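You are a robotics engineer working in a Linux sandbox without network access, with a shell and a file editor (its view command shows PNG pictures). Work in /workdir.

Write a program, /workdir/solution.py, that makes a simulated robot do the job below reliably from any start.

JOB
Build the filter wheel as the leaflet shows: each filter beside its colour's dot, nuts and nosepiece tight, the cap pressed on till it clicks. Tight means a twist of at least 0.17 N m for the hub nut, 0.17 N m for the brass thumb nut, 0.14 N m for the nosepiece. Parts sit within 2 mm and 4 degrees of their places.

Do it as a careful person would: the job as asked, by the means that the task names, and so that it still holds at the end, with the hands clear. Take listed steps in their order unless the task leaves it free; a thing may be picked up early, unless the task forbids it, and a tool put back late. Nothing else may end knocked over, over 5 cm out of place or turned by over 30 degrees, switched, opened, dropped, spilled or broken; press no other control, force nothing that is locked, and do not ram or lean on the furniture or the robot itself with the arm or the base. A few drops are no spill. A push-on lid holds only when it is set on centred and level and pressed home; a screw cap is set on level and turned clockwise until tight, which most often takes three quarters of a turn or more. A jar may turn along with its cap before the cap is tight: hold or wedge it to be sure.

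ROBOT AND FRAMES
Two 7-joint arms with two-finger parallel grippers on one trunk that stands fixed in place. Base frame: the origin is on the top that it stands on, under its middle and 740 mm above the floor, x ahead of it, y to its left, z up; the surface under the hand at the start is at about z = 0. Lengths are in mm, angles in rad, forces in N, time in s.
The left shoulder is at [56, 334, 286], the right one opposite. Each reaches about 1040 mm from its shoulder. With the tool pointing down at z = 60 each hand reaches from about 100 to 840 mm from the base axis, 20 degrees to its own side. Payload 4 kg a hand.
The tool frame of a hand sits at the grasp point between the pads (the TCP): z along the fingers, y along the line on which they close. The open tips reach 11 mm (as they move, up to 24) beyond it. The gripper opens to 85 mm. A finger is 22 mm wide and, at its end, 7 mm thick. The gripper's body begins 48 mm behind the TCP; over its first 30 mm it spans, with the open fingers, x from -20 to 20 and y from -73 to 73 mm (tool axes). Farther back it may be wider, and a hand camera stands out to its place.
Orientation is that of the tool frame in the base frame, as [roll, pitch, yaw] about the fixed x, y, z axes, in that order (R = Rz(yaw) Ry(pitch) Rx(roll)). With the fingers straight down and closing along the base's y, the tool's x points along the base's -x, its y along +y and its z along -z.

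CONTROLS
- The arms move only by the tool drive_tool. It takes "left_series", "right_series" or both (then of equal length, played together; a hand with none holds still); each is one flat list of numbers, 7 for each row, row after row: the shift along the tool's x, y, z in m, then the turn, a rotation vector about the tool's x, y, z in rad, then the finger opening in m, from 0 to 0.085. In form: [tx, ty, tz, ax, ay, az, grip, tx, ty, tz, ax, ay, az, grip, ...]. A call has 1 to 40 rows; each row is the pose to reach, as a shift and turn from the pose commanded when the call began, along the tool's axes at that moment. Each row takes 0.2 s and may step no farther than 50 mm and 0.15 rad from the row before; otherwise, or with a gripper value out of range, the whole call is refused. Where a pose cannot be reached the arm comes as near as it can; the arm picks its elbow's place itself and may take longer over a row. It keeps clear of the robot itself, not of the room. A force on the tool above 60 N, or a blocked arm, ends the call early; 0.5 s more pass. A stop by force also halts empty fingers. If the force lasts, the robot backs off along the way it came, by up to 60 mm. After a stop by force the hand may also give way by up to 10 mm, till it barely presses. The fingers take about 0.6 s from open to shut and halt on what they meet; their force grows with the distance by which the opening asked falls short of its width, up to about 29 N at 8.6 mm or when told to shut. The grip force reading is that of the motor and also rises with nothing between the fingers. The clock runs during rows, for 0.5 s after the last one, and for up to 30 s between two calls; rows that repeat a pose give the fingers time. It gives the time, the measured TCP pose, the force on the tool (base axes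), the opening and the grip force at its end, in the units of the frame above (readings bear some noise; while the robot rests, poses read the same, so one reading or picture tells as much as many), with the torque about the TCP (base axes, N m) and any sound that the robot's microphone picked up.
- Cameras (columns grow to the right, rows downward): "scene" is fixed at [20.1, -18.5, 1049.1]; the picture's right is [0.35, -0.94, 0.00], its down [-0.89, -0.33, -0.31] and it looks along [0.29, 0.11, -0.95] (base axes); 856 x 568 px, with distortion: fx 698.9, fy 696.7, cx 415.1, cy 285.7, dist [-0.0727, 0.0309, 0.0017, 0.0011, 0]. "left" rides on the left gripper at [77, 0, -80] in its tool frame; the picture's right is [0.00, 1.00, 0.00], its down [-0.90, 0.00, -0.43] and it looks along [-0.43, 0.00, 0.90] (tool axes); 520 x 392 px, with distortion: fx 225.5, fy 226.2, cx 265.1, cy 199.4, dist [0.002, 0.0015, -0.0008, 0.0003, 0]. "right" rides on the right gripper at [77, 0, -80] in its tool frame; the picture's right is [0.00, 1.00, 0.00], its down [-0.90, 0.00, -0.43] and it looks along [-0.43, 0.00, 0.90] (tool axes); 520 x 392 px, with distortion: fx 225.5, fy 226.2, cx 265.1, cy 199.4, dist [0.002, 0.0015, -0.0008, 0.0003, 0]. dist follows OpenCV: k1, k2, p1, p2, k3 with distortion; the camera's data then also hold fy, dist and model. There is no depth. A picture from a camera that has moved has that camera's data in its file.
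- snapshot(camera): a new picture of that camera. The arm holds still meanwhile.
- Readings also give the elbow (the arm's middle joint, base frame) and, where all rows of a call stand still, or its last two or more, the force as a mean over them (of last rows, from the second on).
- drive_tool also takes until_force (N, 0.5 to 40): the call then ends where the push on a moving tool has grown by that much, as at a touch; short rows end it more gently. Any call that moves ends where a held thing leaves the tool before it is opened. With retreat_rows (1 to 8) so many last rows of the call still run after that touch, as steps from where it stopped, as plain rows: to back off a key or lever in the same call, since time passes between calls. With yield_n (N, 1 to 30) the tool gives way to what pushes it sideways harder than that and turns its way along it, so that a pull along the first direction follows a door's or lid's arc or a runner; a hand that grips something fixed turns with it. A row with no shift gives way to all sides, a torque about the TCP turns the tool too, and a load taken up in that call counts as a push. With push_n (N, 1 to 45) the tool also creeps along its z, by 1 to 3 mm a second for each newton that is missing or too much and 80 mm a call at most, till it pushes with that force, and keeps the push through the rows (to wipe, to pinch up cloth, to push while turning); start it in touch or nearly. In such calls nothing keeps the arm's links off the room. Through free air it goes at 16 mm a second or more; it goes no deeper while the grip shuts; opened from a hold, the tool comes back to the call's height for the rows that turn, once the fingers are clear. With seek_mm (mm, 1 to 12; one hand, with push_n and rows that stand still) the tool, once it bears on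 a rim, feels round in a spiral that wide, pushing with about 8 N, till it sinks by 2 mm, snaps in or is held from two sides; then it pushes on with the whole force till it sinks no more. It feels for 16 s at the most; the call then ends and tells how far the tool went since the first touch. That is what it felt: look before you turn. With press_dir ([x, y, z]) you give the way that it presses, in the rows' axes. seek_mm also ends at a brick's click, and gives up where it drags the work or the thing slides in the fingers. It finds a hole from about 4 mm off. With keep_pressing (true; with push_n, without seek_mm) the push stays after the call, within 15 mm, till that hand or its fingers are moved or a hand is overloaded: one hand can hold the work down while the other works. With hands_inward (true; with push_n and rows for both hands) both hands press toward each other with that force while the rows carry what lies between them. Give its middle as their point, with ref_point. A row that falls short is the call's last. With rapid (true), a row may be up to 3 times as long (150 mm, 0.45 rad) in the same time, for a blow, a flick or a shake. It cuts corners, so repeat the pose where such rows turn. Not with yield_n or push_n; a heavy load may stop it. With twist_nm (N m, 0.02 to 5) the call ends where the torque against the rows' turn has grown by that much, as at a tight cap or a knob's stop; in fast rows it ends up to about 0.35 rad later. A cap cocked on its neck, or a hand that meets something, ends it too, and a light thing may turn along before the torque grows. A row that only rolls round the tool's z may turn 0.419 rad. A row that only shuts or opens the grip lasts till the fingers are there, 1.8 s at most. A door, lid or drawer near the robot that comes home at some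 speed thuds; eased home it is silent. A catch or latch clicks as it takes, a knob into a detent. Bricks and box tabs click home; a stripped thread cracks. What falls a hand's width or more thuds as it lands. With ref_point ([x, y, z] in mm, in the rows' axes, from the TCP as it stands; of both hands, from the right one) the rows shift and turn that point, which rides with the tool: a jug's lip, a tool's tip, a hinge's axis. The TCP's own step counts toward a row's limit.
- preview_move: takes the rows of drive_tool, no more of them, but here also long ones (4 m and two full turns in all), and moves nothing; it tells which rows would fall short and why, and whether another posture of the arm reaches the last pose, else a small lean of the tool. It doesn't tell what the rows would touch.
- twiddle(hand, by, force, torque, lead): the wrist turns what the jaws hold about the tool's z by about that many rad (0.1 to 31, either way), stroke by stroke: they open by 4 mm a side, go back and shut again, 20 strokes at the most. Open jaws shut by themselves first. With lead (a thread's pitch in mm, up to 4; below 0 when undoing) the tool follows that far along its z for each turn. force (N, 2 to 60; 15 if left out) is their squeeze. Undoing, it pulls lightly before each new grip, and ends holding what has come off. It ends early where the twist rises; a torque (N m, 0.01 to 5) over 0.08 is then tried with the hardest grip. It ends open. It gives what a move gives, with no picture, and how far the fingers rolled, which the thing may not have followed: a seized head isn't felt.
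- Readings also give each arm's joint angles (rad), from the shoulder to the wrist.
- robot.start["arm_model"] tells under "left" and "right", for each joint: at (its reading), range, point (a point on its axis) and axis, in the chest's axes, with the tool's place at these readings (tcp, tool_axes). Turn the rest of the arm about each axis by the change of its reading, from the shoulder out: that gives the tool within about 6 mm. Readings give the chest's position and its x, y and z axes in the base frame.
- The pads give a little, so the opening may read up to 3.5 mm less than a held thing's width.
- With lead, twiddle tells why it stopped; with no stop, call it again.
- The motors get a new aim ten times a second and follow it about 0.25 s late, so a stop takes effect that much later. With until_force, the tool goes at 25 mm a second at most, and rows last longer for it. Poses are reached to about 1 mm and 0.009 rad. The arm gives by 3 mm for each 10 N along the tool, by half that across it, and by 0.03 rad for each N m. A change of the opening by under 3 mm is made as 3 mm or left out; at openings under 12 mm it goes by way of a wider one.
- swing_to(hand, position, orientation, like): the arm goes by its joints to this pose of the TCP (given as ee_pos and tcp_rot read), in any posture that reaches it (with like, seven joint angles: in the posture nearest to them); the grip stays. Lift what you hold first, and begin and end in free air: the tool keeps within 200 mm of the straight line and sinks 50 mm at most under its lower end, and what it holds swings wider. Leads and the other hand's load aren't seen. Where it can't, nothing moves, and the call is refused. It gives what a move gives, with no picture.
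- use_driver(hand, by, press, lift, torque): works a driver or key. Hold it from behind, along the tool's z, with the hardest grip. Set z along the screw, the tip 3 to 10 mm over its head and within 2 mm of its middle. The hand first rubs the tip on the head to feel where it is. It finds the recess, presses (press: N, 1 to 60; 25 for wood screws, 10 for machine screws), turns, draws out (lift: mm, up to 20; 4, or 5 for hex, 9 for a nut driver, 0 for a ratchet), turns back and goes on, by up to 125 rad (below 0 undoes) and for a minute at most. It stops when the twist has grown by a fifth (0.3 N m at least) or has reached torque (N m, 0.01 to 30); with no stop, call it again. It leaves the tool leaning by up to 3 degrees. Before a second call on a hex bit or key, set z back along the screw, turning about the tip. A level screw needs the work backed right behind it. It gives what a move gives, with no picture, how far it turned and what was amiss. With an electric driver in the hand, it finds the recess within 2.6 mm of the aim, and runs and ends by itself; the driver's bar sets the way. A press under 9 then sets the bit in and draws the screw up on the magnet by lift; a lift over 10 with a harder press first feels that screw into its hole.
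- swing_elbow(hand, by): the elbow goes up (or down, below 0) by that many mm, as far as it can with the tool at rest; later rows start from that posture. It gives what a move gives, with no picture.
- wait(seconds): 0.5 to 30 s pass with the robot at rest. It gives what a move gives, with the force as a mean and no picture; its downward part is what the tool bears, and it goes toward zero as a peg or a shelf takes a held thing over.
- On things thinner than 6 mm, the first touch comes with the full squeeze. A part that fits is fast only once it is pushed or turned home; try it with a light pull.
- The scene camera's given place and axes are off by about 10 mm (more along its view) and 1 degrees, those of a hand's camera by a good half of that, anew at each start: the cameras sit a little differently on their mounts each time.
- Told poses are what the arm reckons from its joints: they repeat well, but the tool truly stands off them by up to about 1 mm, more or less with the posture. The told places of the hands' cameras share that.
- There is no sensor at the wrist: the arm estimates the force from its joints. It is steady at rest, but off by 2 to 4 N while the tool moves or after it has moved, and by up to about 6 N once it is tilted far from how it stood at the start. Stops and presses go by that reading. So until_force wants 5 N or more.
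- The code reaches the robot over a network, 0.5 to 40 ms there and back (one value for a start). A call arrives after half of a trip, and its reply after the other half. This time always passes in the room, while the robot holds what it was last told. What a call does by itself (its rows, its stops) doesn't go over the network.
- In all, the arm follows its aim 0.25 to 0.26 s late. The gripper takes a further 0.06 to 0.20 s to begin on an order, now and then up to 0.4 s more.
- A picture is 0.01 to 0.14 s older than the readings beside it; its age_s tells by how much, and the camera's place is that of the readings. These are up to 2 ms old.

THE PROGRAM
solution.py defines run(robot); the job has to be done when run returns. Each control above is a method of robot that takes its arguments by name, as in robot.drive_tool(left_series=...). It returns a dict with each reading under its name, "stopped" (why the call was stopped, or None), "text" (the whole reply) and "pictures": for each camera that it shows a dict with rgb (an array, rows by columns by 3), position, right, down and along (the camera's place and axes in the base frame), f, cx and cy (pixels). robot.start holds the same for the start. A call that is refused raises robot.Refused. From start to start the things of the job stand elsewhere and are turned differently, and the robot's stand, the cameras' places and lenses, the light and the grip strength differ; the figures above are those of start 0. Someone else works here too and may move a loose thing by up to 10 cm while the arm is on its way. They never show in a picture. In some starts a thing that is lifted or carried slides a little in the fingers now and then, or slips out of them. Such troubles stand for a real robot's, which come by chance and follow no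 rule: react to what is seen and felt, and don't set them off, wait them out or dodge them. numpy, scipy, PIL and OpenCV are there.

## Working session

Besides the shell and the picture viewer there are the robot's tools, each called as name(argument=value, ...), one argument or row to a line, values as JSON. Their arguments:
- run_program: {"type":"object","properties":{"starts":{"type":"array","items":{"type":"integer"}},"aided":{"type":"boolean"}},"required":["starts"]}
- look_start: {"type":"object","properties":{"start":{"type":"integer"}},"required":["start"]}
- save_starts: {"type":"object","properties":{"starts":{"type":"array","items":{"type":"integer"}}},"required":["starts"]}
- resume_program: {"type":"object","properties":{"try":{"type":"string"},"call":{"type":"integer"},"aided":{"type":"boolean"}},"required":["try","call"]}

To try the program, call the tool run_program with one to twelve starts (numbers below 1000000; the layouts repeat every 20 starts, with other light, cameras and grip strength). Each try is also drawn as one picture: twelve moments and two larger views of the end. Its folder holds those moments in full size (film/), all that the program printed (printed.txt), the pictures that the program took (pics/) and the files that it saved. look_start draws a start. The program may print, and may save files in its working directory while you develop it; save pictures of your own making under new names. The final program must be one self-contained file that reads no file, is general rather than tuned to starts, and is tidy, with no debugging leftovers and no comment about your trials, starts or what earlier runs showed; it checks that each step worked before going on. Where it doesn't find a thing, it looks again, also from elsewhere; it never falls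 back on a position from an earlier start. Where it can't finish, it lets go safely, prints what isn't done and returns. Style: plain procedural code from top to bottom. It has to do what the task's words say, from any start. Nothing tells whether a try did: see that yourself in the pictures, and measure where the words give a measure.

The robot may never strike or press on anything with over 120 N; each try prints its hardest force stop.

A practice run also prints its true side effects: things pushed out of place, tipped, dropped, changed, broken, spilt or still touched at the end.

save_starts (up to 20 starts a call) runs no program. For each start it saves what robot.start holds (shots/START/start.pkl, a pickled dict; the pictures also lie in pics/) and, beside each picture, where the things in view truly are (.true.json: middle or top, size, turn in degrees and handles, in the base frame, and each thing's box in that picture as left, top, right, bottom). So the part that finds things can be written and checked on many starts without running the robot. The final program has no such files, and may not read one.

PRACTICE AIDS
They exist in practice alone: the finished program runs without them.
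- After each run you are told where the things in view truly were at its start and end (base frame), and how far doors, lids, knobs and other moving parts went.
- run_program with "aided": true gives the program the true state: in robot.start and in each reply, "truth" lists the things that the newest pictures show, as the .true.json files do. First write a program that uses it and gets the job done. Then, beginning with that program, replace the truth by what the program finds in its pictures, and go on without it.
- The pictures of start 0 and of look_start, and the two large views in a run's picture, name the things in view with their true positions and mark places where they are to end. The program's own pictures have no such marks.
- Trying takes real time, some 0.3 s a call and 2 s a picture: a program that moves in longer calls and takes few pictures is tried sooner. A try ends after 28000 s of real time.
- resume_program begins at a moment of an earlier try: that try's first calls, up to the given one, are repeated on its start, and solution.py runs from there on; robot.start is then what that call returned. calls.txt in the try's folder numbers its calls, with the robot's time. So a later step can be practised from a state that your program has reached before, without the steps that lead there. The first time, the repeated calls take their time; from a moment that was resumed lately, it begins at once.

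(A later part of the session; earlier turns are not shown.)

```bash
cd /workdir && cat src/20_plan.py src/30_move.py
```

```text
# ---------------------------------------------------------------- reach and clearance

def arm_shape(hand, pose):
    """The elbow-up joint angles for a tool pose (roughly), and how far the wrist is from the shoulder."""
    wrist = pose[:3, 3] - WRIST_TO_TCP * pose[:3, 2] - SHOULDER[hand]
    span, bearing = np.linalg.norm(wrist), np.arctan2(wrist[1], wrist[0])
    side = np.clip(span, 110, 730)
    bend = np.pi - np.arccos((UPPER_ARM ** 2 + FOREARM ** 2 - side ** 2) / (2 * UPPER_ARM * FOREARM))
    lift = np.arccos(wrist[2] / span) - np.arccos((UPPER_ARM ** 2 + side ** 2 - FOREARM ** 2) / (2 * UPPER_ARM * side))
    forearm = [np.sin(lift + bend) * np.cos(bearing), np.sin(lift + bend) * np.sin(bearing), np.cos(lift + bend)]
    flex = np.arccos(np.clip(pose[:3, 2] @ forearm, -1, 1))
    return np.array([-SIDE[hand] * bearing, lift, 0, bend, 0, flex, -SIDE[hand] * twist(hand, pose)]), span


def twist(hand, pose):
    """How far the wrist is rolled from its middle, where the camera faces away from the shoulder."""
    wrist = pose[:3, 3] - WRIST_TO_TCP * pose[:3, 2] - SHOULDER[hand]
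    return wrap(heading(pose) - np.arctan2(wrist[1], wrist[0]))


def in_reach(hand, pose, spare=0.0):
    joints, span = arm_shape(hand, pose)
    return 252 + spare < span < 705 - spare and joints[5] < 1.95 and abs(joints[6]) < 2.75


def hand_balls(width):
    """The gripper, its camera and the wrist as balls in the tool frame: x, y, z, radius."""
    tip, half = tip_reach(width), width / 2
    balls = [(0, 0, -80, 40), (0, 0, -130, 46), (0, 0, -190, 46), (0, 0, -250, 46), (0, 0, -309, 52),
             (80, 0, -84, 25), (48, 0, -92, 18), (50, 22, -168, 36), (50, -22, -168, 36)]
    for sign in (1, -1):
        balls += [(x, sign * (half + 3.5), tip - back, 5.5) for x in (-6, 6) for back in (5.5, 16, 27)]
        balls += [(0, sign * (half + 13), tip - 50, 14), (0, sign * (0.45 * half + 35), -48, 20)]
    return np.array(balls, float)


def part_balls(name, grasp):
    """The rims of a held part as balls in the tool frame."""
    rims = [(x + (radius - 2) * np.cos(angle), y + (radius - 2) * np.sin(angle), z)
            for x, y, radius, bottom, top in BULK[name] for z in (bottom + 2, top - 2) for angle in np.arange(12) * np.pi / 6]
    return np.c_[apply(grasp, np.array(rims)), np.full(len(rims), 2.0)]


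def height_of(name):
    return BULK[name][:, 4].max()


def bulk_of(name, pose):
    """Upright cylinders round the pieces of a part, however it lies."""
    x, y, radius, bottom, top = BULK[name].T
    middles, length = apply(pose, np.c_[x, y, (bottom + top) / 2]), (top - bottom) / 2
    tilt = np.hypot(*pose[:2, 2])
    half = radius * tilt + length * abs(pose[2, 2])
    return np.c_[middles[:, :2], np.hypot(radius, length * tilt), middles[:, 2] - half, middles[:, 2] + half]


def scene(but=None):
    """The name and pose of all that stands on the table or on the base."""
    parts = [(thing["name"], thing["pose"]) for thing in things if thing is not but]
    return parts + [(name, pose @ place) for base, pose in parts if base == "base" for name, place in fitted]


def obstacles(but=None):
    return np.vstack([ROBOT_BULK] + [bulk_of(name, pose) for name, pose in scene(but)])


def gaps(points, bulk):
    """How far each point is from the nearest of the cylinders."""
    across = np.linalg.norm(points[:, None, :2] - bulk[:, :2], axis=2) - bulk[:, 2]
    along = np.maximum(bulk[:, 3] - points[:, 2:], points[:, 2:] - bulk[:, 4])
    return (np.hypot(np.maximum(across, 0), np.maximum(along, 0)) + np.minimum(np.maximum(across, along), 0)).min(1)


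def clearance(poses, balls, bulk):
    """The least gap between the balls, carried through the poses, and the cylinders."""
    return (gaps(np.vstack([apply(pose, balls[:, :3]) for pose in poses]), bulk) - np.tile(balls[:, 3], len(poses))).min()


def beyond(points, radii=0.0):
    """How far balls reach into the room's edge: the wall on the right, the leaflet leaning at the back."""
    x, y, z = points.T
    return radii + np.maximum(WALL - y, np.minimum(x - 0.7 * z - LEAFLET_FOOT, 330 - np.abs(y)))


def trespass(pose, balls):
    return max(beyond(apply(pose, balls[:, :3]), balls[:, 3]).max(), 0)


def sweep(hand, start, end, step=32.0, detour=(0, 0)):
    """Poses from start to end, round the shoulder, with the wrist rolling through its middle."""
    ends = []
    for pose in (start, end):
        out = pose[:2, 3] - SHOULDER[hand][:2]
        bearing = np.arctan2(out[1], out[0])
        yaw = bearing + wrap(heading(pose) - twist(hand, pose) - bearing) + twist(hand, pose)
        lean = turn_of(np.linalg.inv(tool_down((0, 0, 0), yaw)) @ pose)
        ends.append(np.r_[np.linalg.norm(out), bearing, pose[2, 3], yaw, lean])
    change = ends[1] - ends[0]
    length = np.linalg.norm([change[0], change[1] * max(ends[0][0], ends[1][0]), change[2]])
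    turning = abs(change[3]) + np.linalg.norm(change[4:])
    count = int(np.ceil(max((length + 2 * np.linalg.norm(detour)) / step, turning / 0.12, 1)))
    poses = []
    for share in np.arange(1, count + 1) / count:
        radius, bearing, z, yaw, *lean = ends[0] + change * share
        place = SHOULDER[hand][:2] + radius * np.array([np.cos(bearing), np.sin(bearing)])
        poses.append(tool_down((*(place + np.sin(np.pi * share) * np.array(detour)), z), yaw) @ frame(turn=lean))
    return poses


def line(start, end, step=32.0):
    """Poses on the straight way from start to end."""
    shift, turn = end[:3, 3] - start[:3, 3], turn_of(np.linalg.inv(start) @ end)
    count = int(np.ceil(max(np.linalg.norm(shift) / step, np.linalg.norm(turn) / 0.12, 1)))
    return [shifted(start, shift * k / count) @ frame(turn=turn * k / count) for k in range(1, count + 1)]


def loaded_balls(hand):
    balls = hand_balls(opening[hand])
    return np.vstack([balls, part_balls(*held[hand])]) if held[hand] else balls


def headroom(hand, pose):
    """How far the hand has to rise from this pose to pass, with its load, over all parts."""
    balls = loaded_balls(hand)
    ceiling = max([61.0] + list(obstacles()[len(ROBOT_BULK):, 4])) + 12
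    return max(ceiling - (apply(pose, balls[:, :3])[:, 2] - balls[:, 3]).min(), 0)


def high_route(hand, start, goal):
    """A way over the top of all parts; near the mast and the columns it comes in from the front."""
    balls, bulk = loaded_balls(hand), obstacles()
    overs = []
    for pose in (start, goal):
        rise = headroom(hand, pose)
        overs.append([shifted(pose, (0, 0, rise)), shifted(pose, (0.7 * rise, 0, rise)),
                      shifted(pose, (max(240 - pose[0, 3], 0), 0, rise))])
    best = None
    for leave, arrive in sorted(np.ndindex(3, 3), key=sum):
        first, last = overs[0][leave], overs[1][arrive]
        up = line(start, overs[0][min(leave, 1)]) + (line(overs[0][1], first) if leave == 2 else [])
        down = (line(last, overs[1][1]) if arrive == 2 else []) + line(overs[1][min(arrive, 1)], goal)
        way = up + sweep(hand, first, last) + down
        gap = min(clearance(way, balls, ROBOT_BULK), 20)
        if leave or arrive:
            gap = min(gap, 20 + clearance(way, balls, bulk)) - 1
        gap -= 50 * (not all(in_reach(hand, pose, -6) for pose in way))
        if best is None or gap > best[0]:
            best = gap, way
        if gap >= 19:
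            break
    return best[1]


def lowest_pass(hand, pose, bulk):
    """The least height of the TCP at which the hand and its load, turned as in this pose, pass over what stands there."""
    name, grasp = held[hand]
    balls, pieces = hand_balls(opening[hand]), bulk_of(name, pose @ grasp)
    centres = apply(pose, balls[:, :3])
    discs = np.vstack([np.c_[centres[:, :2], balls[:, 3], centres[:, 2] - balls[:, 3]], pieces[:, :4]])
    under = np.linalg.norm(discs[:, None, :2] - bulk[:, :2], axis=2) < discs[:, None, 2] + bulk[:, 2] + 9
    over_table = height_of(name) - GRIP[name][1] + 5 - pieces[:, 3].min()
    return pose[2, 3] + np.where(under, bulk[:, 4] + 8 - discs[:, None, 3], over_table).max(initial=over_table)


def low_route(hand, start, goal):
    """A way that keeps the load low and, where it can, takes it round the other parts; None if there is none."""
    balls, bulk = loaded_balls(hand), obstacles()[len(ROBOT_BULK):]
    deepest = max(trespass(start, balls), trespass(goal, balls)) + 3
    nearest = min(clearance([start, goal], balls, ROBOT_BULK) - 2, 15)
    options = []
    for detour in np.ndindex(5, 5):
        way = [start] + sweep(hand, start, goal, 20, min(apart(start, goal) / 4, 55) * (np.array(detour) - 2))
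        floors = np.array([lowest_pass(hand, pose, bulk) for pose in way])
        floors[[0, -1]] = np.maximum(floors[[0, -1]], (start[2, 3], goal[2, 3]))
        rows_off = np.abs(np.subtract.outer(np.arange(len(way)), np.arange(len(way))))
        heights = (floors - 20 * np.maximum(rows_off - 1, 0)).max(1)
        way = [shifted(pose, (0, 0, height - pose[2, 3])) for pose, height in zip(way, heights)]
        steps = [apart(one, other) for one, other in zip(way, way[1:])]
        options.append((np.dot(steps, [(pose @ held[hand][1])[2, 3] for pose in way[1:]]), way))
    for _, way in sorted(options, key=lambda option: option[0]):
        if all(in_reach(hand, pose, -6) and trespass(pose, balls) < deepest for pose in way):
            if clearance(way, balls, ROBOT_BULK) > nearest:
                return line(start, way[0], 20) + way[1:] + line(way[-1], goal, 20)
    return None


def route(hand, start, goal):
    """A load is carried low, so that it has not far to fall, provided that all that stands in its way is known."""
    return held[hand] and not missing() and low_route(hand, start, goal) or high_route(hand, start, goal)


# ---------------------------------------------------------------- choosing a hand and a grasp

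WIDER, LOOSER = 20, 7                      # how much the fingers open beyond a part's width to take it and to let go
LEANS = (0, 6, 12, 18, 24, 30, 35, 40, -10, -20)   # in degrees; leaning out, a hand reaches nearer to its own shoulder


def grasp_pose(name, pose, yaw, lean=0.0):
    """The tool's pose with its finger tips beside the part."""
    width, height = GRIP[name]
    aside = np.clip(20 * lean, -6, 6)
    tips = pose[:3, 3] + (0, 0, height + (11 - abs(aside)) * abs(np.sin(lean)))
    return tool_down(tips, yaw, lean) @ frame((-aside, 0, -tip_reach(width)))


def grasp_cost(hand, goal, width, bulk):
    """How awkward it is to bring the fingers, opened to this width, down to the goal."""
    way = [shifted(goal, (0, 0, rise)) for rise in (0, 15, 35, 70)]
    if not (in_reach(hand, way[0]) and in_reach(hand, way[-1])):
        return np.inf
    balls = hand_balls(width)
    gap = clearance(way, balls, bulk)
    if gap < 1.5 or trespass(goal, balls) > 100:
        return np.inf
    return (0.5 * twist(hand, goal) ** 2 + 8 / gap + trespass(goal, balls) / 15 + max(arm_shape(hand, goal)[1] - 600, 0) / 50
            + max(-SIDE[hand] * goal[1, 3] - 120, 0) / 100)


def best_grasp(hand, thing, goal, leans=(0,), keep_turn=False):
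    """The cheapest way for a hand to take a thing to the goal.

    Gives its cost, the hand, the tool's lean, and the tool's yaw at the thing and at the goal.
    With keep_turn the thing has to arrive turned as the goal is.
    """
    name, start = thing["name"], thing["pose"]
    width, bulk = GRIP[name][0], obstacles(but=thing)
    turns = np.radians(np.arange(0, 360, 15))
    takes, gives = heading(start) + turns, heading(goal) + turns
    penalty = sum(4 + 2 * np.cos(takes - yaw) for failed, yaw in thing["failed"] if failed == hand)
    best = (np.inf, hand, 0, 0, 0)
    for lean in np.radians(leans):
        taking = [grasp_cost(hand, grasp_pose(name, start, yaw, lean), width + WIDER, bulk) for yaw in takes]
        taking = np.array(taking) + penalty + 6 * abs(lean)
        if taking.min() < best[0]:
            giving = [grasp_cost(hand, grasp_pose(name, goal, yaw, lean), width + LOOSER, bulk) for yaw in gives]
            costs = np.add.outer(taking, giving)
            if keep_turn:
                costs[~np.eye(len(turns), dtype=bool)] = np.inf
            take, give = np.unravel_index(costs.argmin(), costs.shape)
            best = min(best, (costs[take, give], hand, lean, takes[take], gives[give]))
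    return best


def free_spots(name, near, but=None):
    """Places on the table with room for the part and the fingers, the handiest first."""
    spots = np.array([(x, y) for x in range(170, 471, 20) for y in range(-400, 401, 20)], float)
    bulk = obstacles(but)
    radius = (np.hypot(*BULK[name].T[:2]) + BULK[name][:, 2]).max()
    room = (np.linalg.norm(spots[:, None] - bulk[:, :2], axis=2) - bulk[:, 2]).min(1) - radius
    room = np.minimum(room, LEAFLET_FOOT + 15 - radius - spots[:, 0] + np.maximum(np.abs(spots[:, 1]) - 330, 0))
    ranks = np.linalg.norm(spots - near[:2, 3], axis=1) - 5 * np.minimum(room, 45)
    return [upright(*spots[index]) for index in np.argsort(ranks) if room[index] > 12]


def plan(thing, seat):
    """How to take a thing to its seat: a grasp, and a free spot if it has to be set down and taken anew on the way."""
    keyed = thing["name"] in KEYED
    options = [(best_grasp(hand, thing, seat, keep_turn=keyed), None) for hand in HANDS]
    if min(grasp[0] for grasp, _ in options) > 12:
        for spot in free_spots(thing["name"], seat, but=thing)[:120:6]:
            onward = min(best_grasp(hand, {**thing, "pose": spot, "failed": []}, seat, keep_turn=keyed)[0] for hand in HANDS)
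            if onward < 12 and apart(spot, thing["pose"]) > 30:
                cost, *grasp = min(best_grasp(hand, thing, spot, LEANS) for hand in HANDS)
                options.append(((cost + onward + 3, *grasp), spot))
                if sum(np.isfinite(grasp[0]) for grasp, _ in options[2:]) == 3:
                    break
    return min(options, key=lambda option: option[0][0])
# ---------------------------------------------------------------- moving

def note(reply):
    readings.update(reply)
    if reply.get("heard"):
        sounds.append(str(reply["heard"]))
    return reply


def tool(hand):
    pose = frame(readings[hand + "_ee_pos"] + offset[hand])
    pose[:3, :3] = Rotation.from_euler("xyz", readings[hand + "_tcp_rot"]).as_matrix()
    return pose


def rows(hand, poses):
    back = np.linalg.inv(tool(hand))
    series = []
    for pose in poses:
        step = back @ pose
        series += [*(step[:3, 3] / 1000), *turn_of(step), opening[hand] / 1000]
    return {hand + "_series": [float(value) for value in series]}


def gripping(hand, width):
    return -4.5 < readings[hand + "_opening"] - width < 2


def drive(robot, hand, poses, **options):
    """Plays the poses; tells whether the call ran to its end."""
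    stopped = note(robot.drive_tool(**rows(hand, poses), **options))["stopped"]
    if held[hand] and ("left the tool" in str(stopped) or not gripping(hand, GRIP[held[hand][0]][0])):
        raise Slipped
    return not stopped


def straight(robot, hand, goal, step=32.0, **options):
    return drive(robot, hand, line(tool(hand), goal, step)[:39] + [goal], **options)


def rise(robot, hand, height, step=12.0, **options):
    return straight(robot, hand, shifted(tool(hand), (0, 0, height)), step, **options)


def set_fingers(robot, hand, width):
    opening[hand] = float(np.clip(width, 0, 85))
    drive(robot, hand, [tool(hand)] * 2)


def raise_elbow(robot, hand):
    """Rolling the wrist lets the elbow wander sideways; this brings it back over the arm's line."""
    pose = tool(hand)
    out = (pose[:3, 3] - WRIST_TO_TCP * pose[:3, 2] - SHOULDER[hand])[:2]
    elbow = (np.array(readings[hand + "_elbow"]) - SHOULDER[hand])[:2]
    if abs(out[0] * elbow[1] - out[1] * elbow[0]) > 70 * np.linalg.norm(out):
        note(robot.swing_elbow(hand=hand, by=150))


def swing(robot, hand, goal):
    """Goes to the goal by the joints, into the elbow-up posture."""
    try:
        note(robot.swing_to(hand=hand, position=goal[:3, 3].tolist(), like=arm_shape(hand, goal)[0].tolist(),
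                            orientation=Rotation.from_matrix(goal[:3, :3]).as_euler("xyz").tolist()))
    except robot.Refused:
        return False
    return is_at(hand, goal)


def is_at(hand, goal):
    error = np.linalg.inv(tool(hand)) @ goal
    return np.linalg.norm(error[:3, 3]) < 5 and np.linalg.norm(turn_of(error)) < 0.04


def travel(robot, hand, goal):
    """Takes the hand over the parts to the goal; tells whether it got there."""
    for _ in range(2):
        way = [tool(hand)]
        for pose in route(hand, way[0], goal):
            if not np.allclose(way[-1], pose, atol=1e-3):
                way.append(pose)
        way = way[1:] + [goal]
        while way:
            rolled = np.cumsum([abs(wrap(heading(b) - heading(a))) for a, b in zip([tool(hand)] + way, way)])
            count = min(int((rolled < 1.7).sum()) + 2, 38)
            leg, way = way[:count], way[count:]
            if not drive(robot, hand, leg) or not is_at(hand, leg[-1]):
                break
            raise_elbow(robot, hand)
        else:
            return True
        if headroom(hand, tool(hand)) < 5:
            swing(robot, hand, tool(hand))
    return False


def rest_pose(hand):
    """High up on the hand's own side, where the upper arm stands upright and out of the other's way."""
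    return tool_down((290, 490, 340), 0.4) if hand == "left" else tool_down((340, -410, 340), 0.0)


def park(robot, hand):
    return is_at(hand, rest_pose(hand)) or travel(robot, hand, rest_pose(hand))


def hover(robot, hand, goal, height=40.0):
    """Takes the hand at least this high over the goal, and back so far that its camera looks straight down on it."""
    above = shifted(goal, (0, 0, height if held[hand] else max(headroom(hand, goal), height)))
    for back in (60, 40, 20, 0):
        pose = shifted(above, -back * above[:3, 0] * (1, 1, 0))
        if in_reach(hand, pose) and clearance([pose], loaded_balls(hand), ROBOT_BULK) > 10:
            break
    if held[hand]:
        floor = max(lowest_pass(hand, way, obstacles()[len(ROBOT_BULK):]) for way in [pose] + line(pose, above, 10))
        pose[2, 3] = max(pose[2, 3], floor)
    return travel(robot, hand, pose)


def come_down(robot, hand, goal):
    """Moves level till the hand is over the goal, and then down to it."""
    above = shifted(goal, (0, 0, tool(hand)[2, 3] - goal[2, 3]))
    way = line(tool(hand), above, 25) + [above] + line(above, goal, 14)
    return drive(robot, hand, way + [goal]) and is_at(hand, goal)
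```

```bash
cd /workdir && cat src/40_see.py src/45_fallen.py
```

```text
# ---------------------------------------------------------------- what the parts look like

# The colour inside an edge less the colour outside it; EITHER takes any contrast.
LIGHT, DARK, EITHER = np.ones(3) / 3, -np.ones(3) / 3, np.zeros(3)
# An edge shows while the cosine between its outward normal and the way to the camera lies in this range.
# Seen from well behind, an edge hides the shadow at its foot.
NEAR, FAR, WELL_BEHIND, ALL_ROUND = (0, 1), (-1, 0), (-1, -0.12), (-1, 1)
CHROMA = np.array([[1, -0.5, -0.5], [0, 0.866, -0.866]])


def tint(name):
    hue = np.radians(HUE[name][0])
    return np.array([np.cos(hue), np.sin(hue)]) @ CHROMA


def spoke(radius, degrees):
    return radius * np.cos(np.radians(degrees)), radius * np.sin(np.radians(degrees))


def circle(middle, z, radius, count, tone, side=ALL_ROUND, arc=(0, 360)):
    """Points on a round edge, as rows of x, y, z, the outward normal's x and y, side and tone."""
    x, y = spoke(1, arc[0] + (arc[1] - arc[0]) * (np.arange(count) + 0.5) / count)
    return np.c_[middle[0] + radius * x, middle[1] + radius * y, 0 * x + z, x, y, np.tile([*side, *tone], (count, 1))]


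def segment(start, end, z, count, tone, side=ALL_ROUND):
    """The same for a straight edge with its outside on the right."""
    x, y = np.linspace(start, end, count).T
    along = np.subtract(end, start) / np.linalg.norm(np.subtract(end, start))
    return np.c_[x, y, np.tile([z, along[1], -along[0], *side, *tone], (count, 1))]


AXIS, WINDOW, POSTS = (0, 0), (0, -40), ((72, 0), (-72, 0))
BASE_SIDES = [((-68, -68.1), (68, -68.1)), ((82.1, -54), (82.1, 54)),
              ((68, 68.1), (-68, 68.1)), ((-82.1, 54), (-82.1, -54))]
EDGES = {name: np.vstack(edges) for name, edges in {
    "base": [circle(WINDOW, 18, 14.1, 32, LIGHT), circle(WINDOW, 18, 11.9, 32, DARK), circle((0, 16), 18, 2.5, 10, LIGHT)]
    + [segment(*ends, 17.1, 24, DARK, WELL_BEHIND) for ends in BASE_SIDES],
    "carousel": [circle(AXIS, 6, 58, 72, LIGHT)]
    + [circle(spoke(40, angle), 6, 12.25, 20, DARK) for angle in FILTERS.values()]
    + [circle(spoke(18.8, angle), 6, 4.4, 10, tint(name)) for name, angle in FILTERS.items()],
    "keeper": [circle(AXIS, 3, 56, 72, DARK, FAR), circle(AXIS, 0, 56, 72, DARK, NEAR), circle((0, 7.45), 13, 2.2, 8, LIGHT)]
    + [circle(spoke(40, angle), z, 10.4, 20, LIGHT, side) for angle in FILTERS.values() for z, side in ((3, NEAR), (0, FAR))],
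    "cover": [circle(AXIS, 28, 63, 90, tint("cover"), FAR), circle(AXIS, 0, 63, 90, tint("cover"), NEAR),
              circle(WINDOW, 33.5, 17.8, 36, -tint("cover"), NEAR), circle(WINDOW, 33.5, 17.8, 36, LIGHT, FAR),
              circle(WINDOW, 33.5, 14.7, 36, DARK)]
    + [circle(post, 28, 9, 16, tint("cover"), FAR, (way - 85, way + 85)) for post, way in zip(POSTS, (0, 180))]
    + [circle(post, 28, 3.4, 12, -tint("cover"), NEAR) for post in POSTS],
    "hub nut": [circle(AXIS, 10.7, 10.5, 36, EITHER), circle(AXIS, 10.7, 3.5, 18, DARK)],
    "thumb nut": [circle(AXIS, 11.7, 10.5, 36, EITHER), circle(AXIS, 11.7, 3.5, 18, DARK)],
    "nosepiece": [circle(AXIS, 39.2, 15.8, 36, EITHER), circle(AXIS, 39.8, 11.9, 48, DARK)],
    "cap": [circle(AXIS, 13.3, 18.9, 54, tint("cap"))],
    **{name: [circle(AXIS, 15.8, 13.8, 48, tint(name))] for name in FILTERS},
}.items()}
# The ring by which a part is searched for (middle, z, radius), and the radius at which its colour is read.
RING = {"base": (WINDOW, 18, 13, 7), "carousel": (AXIS, 6, 58, 55), "keeper": (AXIS, 3, 56, 53),
        "cover": (AXIS, 28, 63, 59), "hub nut": (AXIS, 11, 11, 7), "thumb nut": (AXIS, 12, 11, 7),
        "nosepiece": (AXIS, 40, 13.5, 13.5), "cap": (AXIS, 14, 19, 15),
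        **{name: (AXIS, 16.5, 14, 12) for name in FILTERS}}
# The marks that tell the six like turns of a disc apart: place and colour.
MARKS = {"carousel": [((*spoke(18.8, angle), 6), tint(name)) for name, angle in FILTERS.items()],
         "keeper": [((0, 7.45, 13), LIGHT)]}
# The radii of the bores in the small parts' bottom and top faces.
BORES = {"hub nut": (3.5, 3.5), "thumb nut": (3.5, 3.5), "nosepiece": (11.9, 11.9), "cap": (16.2, 0),
         **{name: (9.7, 0) for name in FILTERS}}
KEYED = ("base", "carousel", "keeper", "cover")


# ---------------------------------------------------------------- pictures

def told_mount(hand, picture):
    camera = frame(picture["position"])
    camera[:3, :3] = Rotation.from_matrix(np.array([picture[key] for key in ("right", "down", "along")]).T).as_matrix()
    return np.linalg.inv(tool(hand)) @ camera


def look(robot, hand):
    """A picture from a hand's camera, with what is needed to measure in it."""
    picture = robot.snapshot(camera=hand)["pictures"][hand]
    image = cv2.GaussianBlur(picture["rgb"].astype(np.float32), (0, 0), 0.6)
    if hand not in mount:
        mount[hand] = told_mount(hand, picture)
        balance[hand] = 110 / np.median(image[:200, 100:-100], (0, 1))
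    return {"hand": hand, "lens": picture, "image": image * balance[hand].astype(np.float32), "tool": tool(hand),
            "width": readings[hand + "_opening"], "held": held[hand]}


def eye(view):
    return view["tool"] @ mount[view["hand"]]


def project(view, points):
    camera, lens = eye(view), view["lens"]
    local = (points - camera[:3, 3]) @ camera[:3, :3]
    depth = np.maximum(local[..., 2], 1.0)
    x, y = np.clip(local[..., 0] / depth, -2, 2), np.clip(local[..., 1] / depth, -2, 2)
    k1, k2, p1, p2 = lens["dist"][:4]
    square = x * x + y * y
    scale = 1 + square * (k1 + k2 * square)
    return np.stack([lens["cx"] + lens["f"] * (x * scale + 2 * p1 * x * y + p2 * (square + 2 * x * x)),
                     lens["cy"] + lens["fy"] * (y * scale + 2 * p2 * x * y + p1 * (square + 2 * y * y))], -1)


def sample(view, pixels):
    grid = pixels.astype(np.float32).reshape(len(pixels), -1, 2)
    colours = cv2.remap(view["image"], grid, None, cv2.INTER_CUBIC, borderMode=cv2.BORDER_REPLICATE)
    return colours.reshape(*pixels.shape[:-1], 3)


def in_picture(view, points):
    """Which points lie in the picture and not behind the gripper."""
    pixels = project(view, points)
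    free = ((pixels > 4) & (pixels < np.array(view["image"].shape[1::-1]) - 5)).all(-1)
    back = np.linalg.inv(view["tool"])
    camera = apply(back, eye(view)[:3, 3])
    rays = apply(back, points) - camera
    tip, half = tip_reach(view["width"]), view["width"] / 2
    boxes = [((-22, -75, -80), (22, 75, -44))]
    for sign in (1, -1):
        boxes += [((-12.5, sign * (half - 1), tip - 40), (12.5, sign * (half + 11), tip + 1.5)),
                  ((-16, sign * (half + 4), tip - 60), (16, sign * (half + 26), tip - 27)),
                  ((-21, sign * (half / 2 + 2), -50), (21, sign * (half / 2 + 52), tip - 42))]
    for corners in boxes:
        one, other = ((corner - camera) / (rays + 1e-9) for corner in corners)
        free &= np.minimum(one, other).max(-1) > np.minimum(np.maximum(one, other).min(-1), 1)
    return free


def hidden_by(name, pose, camera, points, own=False, margin=0.5):
    """Which points a part hides from the camera; its own edges are not hidden by the piece that they lie on."""
    back = np.linalg.inv(pose)
    points, camera = apply(back, points), apply(back, camera)
    rays = camera - points + 1e-6
    hidden = np.zeros(points.shape[:-1], bool)
    for x, y, radius, bottom, top in BULK[name]:
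        low, high = np.sort([np.clip((z - points[..., 2]) / rays[..., 2], 0, 1) for z in (bottom, top)], 0)
        spokes = points[..., :2] - (x, y)
        nearest = np.clip(-(spokes * rays[..., :2]).sum(-1) / (rays[..., :2] ** 2).sum(-1), low, high)
        crossed = np.linalg.norm(spokes + nearest[..., None] * rays[..., :2], axis=-1) < radius + margin
        crossed &= (high - low) * np.linalg.norm(rays, axis=-1) > 1.2
        hidden |= crossed & ~(own & (np.linalg.norm(spokes, axis=-1) < radius + 1))
    return hidden


def in_sight(view, name, pose, points):
    """Which points round a part are hidden neither by the gripper nor by the other parts."""
    free = in_picture(view, points)
    others = [(other, place) for other, place in scene() if apart(place, pose) < 170]
    if view["held"]:
        others.append((view["held"][0], view["tool"] @ view["held"][1]))
    for other, place in others:
        if other != name or np.linalg.norm(place[:3, 3] - pose[:3, 3]) > 30 and name == "thumb nut":
            free &= ~hidden_by(other, place, eye(view)[:3, 3], points)
    return free


def visible(view, name, pose, points):
    """Which points on a part show in the view."""
    return in_sight(view, name, pose, points) & ~hidden_by(name, pose, eye(view)[:3, 3], points, own=True)


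# ---------------------------------------------------------------- measuring a part by its edges

def pictured(view, points, tangents):
    """Where edge points lie in the picture, and the edge's normals there."""
    pixels = project(view, points)
    along = project(view, points + 0.1 * tangents) - pixels
    return pixels, along[:, ::-1] * (-1, 1) / (np.linalg.norm(along, axis=1)[:, None] + 1e-9)


def edges_in(view, name, pose):
    """The edge points that show on a part which is the right way up: in space, in the picture, normals and tones."""
    model = EDGES[name]
    points = apply(pose, model[:, :3])
    normals = model[:, 3:5] @ pose[:3, :2].T
    rays = eye(view)[:3, 3] - points
    facing = (rays * normals).sum(1) / np.linalg.norm(rays, axis=1)
    shown = (model[:, 5] < facing) & (facing < model[:, 6]) & visible(view, name, pose, points)
    return points[shown], *pictured(view, points[shown], np.cross(pose[:3, 2], normals[shown])), model[shown, 7:]


def outline(name, pose, camera):
    """The outline of a round part, however it lies, and the bore in the face that shows: points, tangents and tones."""
    seen_from = apply(np.linalg.inv(pose), camera)
    distance, bearing = np.hypot(*seen_from[:2]), np.arctan2(seen_from[1], seen_from[0])
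    angles = np.arange(30) * np.pi / 15
    edges = []
    for _, _, radius, bottom, top in BULK[name][~BULK[name][:, :2].any(1)]:
        side_shows = distance * np.cos(angles - bearing) > radius
        for z, way in ((bottom, -1), (top, 1)):
            face_shows = way * (seen_from[2] - z) > 0
            edges += [(radius - 0.2, angle, z - 0.4 * way, way, 0, 0) for angle in angles[side_shows != face_shows]]
        if distance > 1.5 * radius:
            edges += [(radius, bearing + way * np.arccos(radius / distance), z, 0, -way, 0)
                      for way in (-1, 1) for z in np.arange(bottom + 1.5, top - 1, 2.5)]
    for radius, z, way in zip(BORES.get(name, ()), (0, height_of(name)), (-1, 1)):
        if radius and way * (seen_from[2] - z) > 0.3 * distance:
            edges += [(radius, angle, z, way, 0, 1) for angle in angles[::1 if radius > 5 else 2]]
    radius, angle, z, around, along, bore = np.array(edges).T
    points = apply(pose, np.c_[radius * np.cos(angle), radius * np.sin(angle), z])
    tangents = np.c_[-around * np.sin(angle), around * np.cos(angle), along] @ pose[:3, :3].T
    shown = ~hidden_by(name, pose, camera, points, margin=-0.7)
    return points[shown], tangents[shown], np.outer(bore, DARK)[shown]


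def outline_in(view, name, pose):
    points, tangents, tones = outline(name, pose, eye(view)[:3, 3])
    shown = in_sight(view, name, pose, points)
    return points[shown], *pictured(view, points[shown], tangents[shown]), tones[shown]


def find_edges(view, pixels, across, tones, reach):
    """How far along its normal each point finds its edge, and how clear that edge is (0 to 1)."""
    steps = np.arange(-reach - 1, reach + 1.01, 0.5)
    spots = pixels[:, None] + steps[:, None] * across[:, None]
    aside = 0.7 * across[:, None, ::-1] * (1, -1)
    profiles = (sample(view, spots + aside) + sample(view, spots - aside)) / 2
    drops = profiles[:, :-2] - profiles[:, 2:]
    contrast = np.where(tones.any(1)[:, None], (drops * tones[:, None]).sum(2), np.linalg.norm(drops, axis=2) / 1.73)
    before, middle, after = contrast[:, :-2], contrast[:, 1:-1], contrast[:, 2:]
    peaks = np.where((middle >= before) & (middle >= after), middle, 0) * (1 - 0.5 * (steps[2:-2] / reach) ** 2)
    best = np.arange(len(pixels)), peaks.argmax(1)
    bend = np.minimum(before[best] - 2 * middle[best] + after[best], -1e-6)
    offsets = steps[2:-2][best[1]] + np.clip(0.25 * (before[best] - after[best]) / bend, -0.25, 0.25)
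    return offsets, np.clip((peaks[best] - 2) / 8, 0, 1)


def motions(pivot, points):
    """How the points move for a shift along, and a turn about, each axis of the pivot (a turn of 1 is 0.01 rad)."""
    axes = pivot[:3, :3].T
    return np.array([np.broadcast_to(axis, points.shape) for axis in axes]
                    + [0.01 * np.cross(axis, points - pivot[:3, 3]) for axis in axes])


def fit(name, pose, views, free="xy", reaches=(5, 3, 2, 1.5), edges=edges_in, calibrate=False):
    """Moves the part's pose till its edges lie on those in the views; gives it with the share that do.

    free names what may change: the place (x, y, z), the tilt (a, b) and, of a keyed part, the turn.
    With calibrate, the mount of the views' camera is fitted too. Bright faces look a little larger
    than they are; that swell is one more unknown, so that it is not taken for nearness.
    """
    loose = np.array([axis in free for axis in "xyzab"] + [name in KEYED] + [calibrate] * 6)
    damping = np.diag([0.03] * loose.sum() + [6.0])
    for reach in reaches:
        slopes, offsets, clearness = [], [], []
        for view in views:
            points, pixels, across, tones = edges(view, name, pose)
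            if len(points) >= 8:
                moves = np.concatenate([motions(pose, points), -motions(eye(view), points)])[loose]
                shifts = ((project(view, points + 0.01 * moves) - pixels) * across).sum(2).T / 0.01
                slopes.append(np.c_[shifts, np.where(tones.sum(1) < -0.5, -1, 1)])
                found = find_edges(view, pixels, across, tones, reach)
                offsets.append(found[0])
                clearness.append(found[1])
        if not slopes:
            return pose, 0.0
        slopes, offsets, clearness = np.vstack(slopes), np.concatenate(offsets), np.concatenate(clearness)
        misses, change = offsets, np.zeros(12)
        for softness in (reach, reach / 2, reach / 4, reach / 4):
            weighted = slopes.T * clearness / (1 + (misses / softness) ** 2)
            solution = np.linalg.solve(weighted @ slopes + damping, weighted @ offsets)
            solution[-1] = np.clip(solution[-1], -0.6, 0.6)
            misses, change[loose] = offsets - slopes @ solution, solution[:-1]
        pose = pose @ frame(change[:3], 0.01 * change[3:6])
        if calibrate:
            mount[views[0]["hand"]] = mount[views[0]["hand"]] @ frame(change[6:9], 0.01 * change[9:])
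    return pose, float((clearness * (np.abs(misses) < 0.9)).sum() / (len(misses) + 4))


# ---------------------------------------------------------------- finding parts that stand on the table

def grain_of(image):
    """An image's edges as complex numbers: the size tells how clear they are, half the angle which way they face."""
    slope = (cv2.Sobel(image, -1, 1, 0) + 1j * cv2.Sobel(image, -1, 0, 1)) / 8
    return (slope ** 2).mean(2) / ((np.abs(slope) ** 2).mean(2) + 12)


def ring_places(name, views, corners):
    """The places between two corners of the table where the views show most of the part's ring."""
    _, z, radius, _ = RING[name]
    cell, margin = 1.5, radius + 6
    x, y = np.meshgrid(*(np.arange(low - margin, high + margin, cell) for low, high in zip(*corners)))
    points = np.stack([x, y, 0 * x + z], -1)
    grain, seen = np.zeros(x.shape, complex), np.zeros(x.shape)
    for view in views:
        camera = eye(view)[:3, 3]
        near = np.hypot(x - camera[0], y - camera[1]) < 1.2 * camera[2]
        if near.any():
            part = np.ix_(near.any(1), near.any(0))
            weight = near[part] & in_picture(view, points[part])
            if view["held"]:
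                weight &= ~hidden_by(view["held"][0], view["tool"] @ view["held"][1], camera, points[part])
            grain[part] += weight * grain_of(sample(view, project(view, points[part])))
            seen[part] += weight
    span = np.arange(-int(margin / cell), int(margin / cell) + 1) * cell
    spokes = span[None] + 1j * span[:, None] + 1e-9
    band = np.exp(-0.5 * ((np.abs(spokes) - radius) / 1.2) ** 2)
    band /= band.sum()
    kernel = band * (spokes / np.abs(spokes)) ** 2
    score = cv2.filter2D(grain.real, -1, kernel.real) + cv2.filter2D(grain.imag, -1, kernel.imag)
    score /= cv2.filter2D(seen, -1, band) + 0.4
    peaks = np.argwhere((score == cv2.dilate(score, np.ones((13, 13)))) & (score > 0.1))
    return [points[row, column, :2] for row, column in sorted(peaks, key=lambda peak: -score[tuple(peak)])[:40]]


def colours_at(name, pose, views, points):
    points = apply(pose, points)
    return np.vstack([sample(view, project(view, points))[visible(view, name, pose, points)] for view in views])


def hues(name, colours):
    """Which colours are strong ones, and how far their hues are off the part's, as a share of its leeway."""
    chroma = colours @ CHROMA.T / (colours.mean(-1)[..., None] + 20)
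    hue, leeway = np.radians(HUE.get(name, (0, 180)))
    return np.linalg.norm(chroma, axis=-1) > 0.2, wrap(np.arctan2(chroma[..., 1], chroma[..., 0]) - hue) / leeway


def has_colour(name, place, views):
    """Whether the ring at this place has the part's colour, or none if the part is grey."""
    middle, z, _, radius = RING[name]
    strong, misses = hues(name, colours_at(name, upright(*(place - middle)), views, circle(middle, z, radius, 24, EITHER)[:, :3]))
    if len(strong) < 6:
        return False
    return strong.mean() > 0.3 and abs(np.median(misses[strong])) < 1 if name in HUE else strong.mean() < 0.25


def recognise(name, ring, views, free):
    """The part's pose if its ring lies over this frame, and the share of its edges that the views bear out."""
    turns = np.radians(np.arange(0, 60 if name in MARKS else 360, 10)) if name in KEYED else [0]
    poses = [ring @ upright(0, 0, 0, turn) @ np.linalg.inv(upright(*RING[name][0])) for turn in turns]
    reaches = (7, 3, 1.5) if name in KEYED else (3, 2, 1.5)
    pose, share = max((fit(name, pose, views, free, reaches) for pose in poses), key=lambda result: result[1])
    if name in MARKS:
        poses = [pose @ upright(0, 0, 0, turn) for turn in np.arange(6) * np.pi / 3]
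        pose = max(poses, key=lambda pose: marks_match(name, pose, views))
        pose, share = fit(name, pose, views, free, (2, 1.5))
    return pose, share


def marks_match(name, pose, views):
    return sum((colours_at(name, pose, views, np.array([point])) @ tone).sum() for point, tone in MARKS[name])


def find(name, views, corners=TABLE, free="xy"):
    """The poses at which the views show such a part, with their scores, the best first."""
    places = [place for place in ring_places(name, views, corners) if has_colour(name, place, views)]
    found = [recognise(name, upright(*place), views, free) for place in places[:2 if name in KEYED else 8]]
    return sorted(found, key=lambda result: -result[1])


# ---------------------------------------------------------------- finding parts however they lie

def attitudes(name):
    """The ways in which a part may lie about its middle; the large ones can only tilt."""
    count, least = (650, 0.75) if name in KEYED else (44, -1)
    return [frame(turn=np.arccos(up) * np.array([np.cos(2.4 * k), np.sin(2.4 * k), 0])) @ frame((0, 0, -height_of(name) / 2))
            for k, up in enumerate(np.linspace(1, -1, count)) if up >= least]


def middle_of(name, pose):
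    return pose[:3, 3] + pose[:3, 2] * height_of(name) / 2


def resting(name, middles):
    """Which places a part's middle can have: it stands out over the table or the other parts, but does not float."""
    radius, half = BULK[name][0, 2], height_of(name) / 2
    tops, bulk = middles + (0, 0, min(radius, half)), obstacles()
    room = np.minimum(gaps(tops, bulk[bulk[:, 2] > 4]), tops[:, 2])
    return (room > 2) & (room < min(radius, half) + np.hypot(radius, half) + 2) & (beyond(middles) < 90)


def clues(name, view):
    """A view's edges, smeared a little, and where it has the part's colour (for a grey part: any edges)."""
    grain = grain_of(view["image"])
    strong, misses = hues(name, view["image"])
    like = strong & (np.abs(misses) < 1.3) if name in HUE else 2 * np.abs(grain) * ~strong
    size = int(np.ceil(2 * view["lens"]["f"] * BULK[name][0, 2] / eye(view)[2, 3]))
    smeared = cv2.GaussianBlur(grain.real, (0, 0), 1.3) + 1j * cv2.GaussianBlur(grain.imag, (0, 0), 1.3)
    return smeared, cv2.blur(like.astype(float), (size, size)) > 0.2


def lookup(image, pixels):
    columns, rows = np.moveaxis(np.clip(np.rint(pixels), 0, np.array(image.shape[::-1]) - 1).astype(int), -1, 0)
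    return image[rows, columns]


def rough_poses(name, views, maps, middles):
    """For each attitude, the place among these middles where the part's outline lies best on edges, with its score."""
    middles = middles[resting(name, middles)]
    if not len(middles):
        return []
    tops = middles + (0, 0, min(BULK[name][0, 2], height_of(name) / 2))
    shown = np.array([in_sight(view, name, frame(middles[0]), tops) for view in views])
    pixels = np.array([project(view, middles) for view in views])
    like = np.array([lookup(likeness, spots) for (_, likeness), spots in zip(maps, pixels)])
    likely = ((shown & like).sum(0) >= 2) & (like | ~shown).all(0)
    if not likely.any():
        return []
    middles, shown, pixels = middles[likely], shown[:, likely], pixels[:, likely]
    centre, results = middles.mean(0), []
    for attitude in attitudes(name):
        scores = np.zeros(len(middles))
        for view, (grain, _), weights, spots in zip(views, maps, shown, pixels):
            rim, across = pictured(view, *outline(name, shifted(attitude, centre), eye(view)[:3, 3])[:2])
            along = lookup(grain, spots[:, None] + rim - project(view, centre)) * (across @ (1, -1j)) ** 2
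            scores += weights * along.real.mean(1)
        scores /= shown.sum(0) + 1
        results.append((shifted(attitude, middles[scores.argmax()]), scores.max()))
    return results


def weigh(name, pose, views):
    """Fits a part's outline; gives its pose, the share of the outline that is borne out, and by how many points that wins."""
    pose, share = fit(name, pose, views, "xyzab", (4, 3, 2, 1.5), outline_in)
    count = sum(len(outline_in(view, name, pose)[0]) for view in views)
    return pose, share, (share - 0.35) * count


def find_lying(name, views, place, radius):
    """The poses, in any attitude, at which the views show such a part within the radius of a place, the best first."""
    maps = [clues(name, view) for view in views]
    step = 4 if radius > 20 else 3
    block = np.mgrid[-5:5, -5:5, :100 // step].reshape(3, -1).T * step + (*place[:2], 5)
    corners = np.arange(-(radius // 40), radius // 40 + 1) * 40
    rough = [result for x in corners for y in corners for result in rough_poses(name, views, maps, block + (x, y, 0))]
    poses = []
    for pose, _ in sorted(rough, key=lambda result: -result[1]):
        near = sum(np.linalg.norm(middle_of(name, pose) - middle_of(name, other)) < 12 for other in poses)
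        if near < 8 and len(poses) < 32:
            poses.append(pose)
    flip = frame((0, 0, height_of(name)), (np.pi, 0, 0))
    found = [weigh(name, pose, views) for pose in poses]
    found.sort(key=lambda result: -result[2])
    found += [weigh(name, pose @ flip, views) for pose, _, _ in found[:3] if name not in KEYED]
    found = [result for result in found if resting(name, middle_of(name, result[0])[None])[0]]
    return sorted(found, key=lambda result: -result[2])
```

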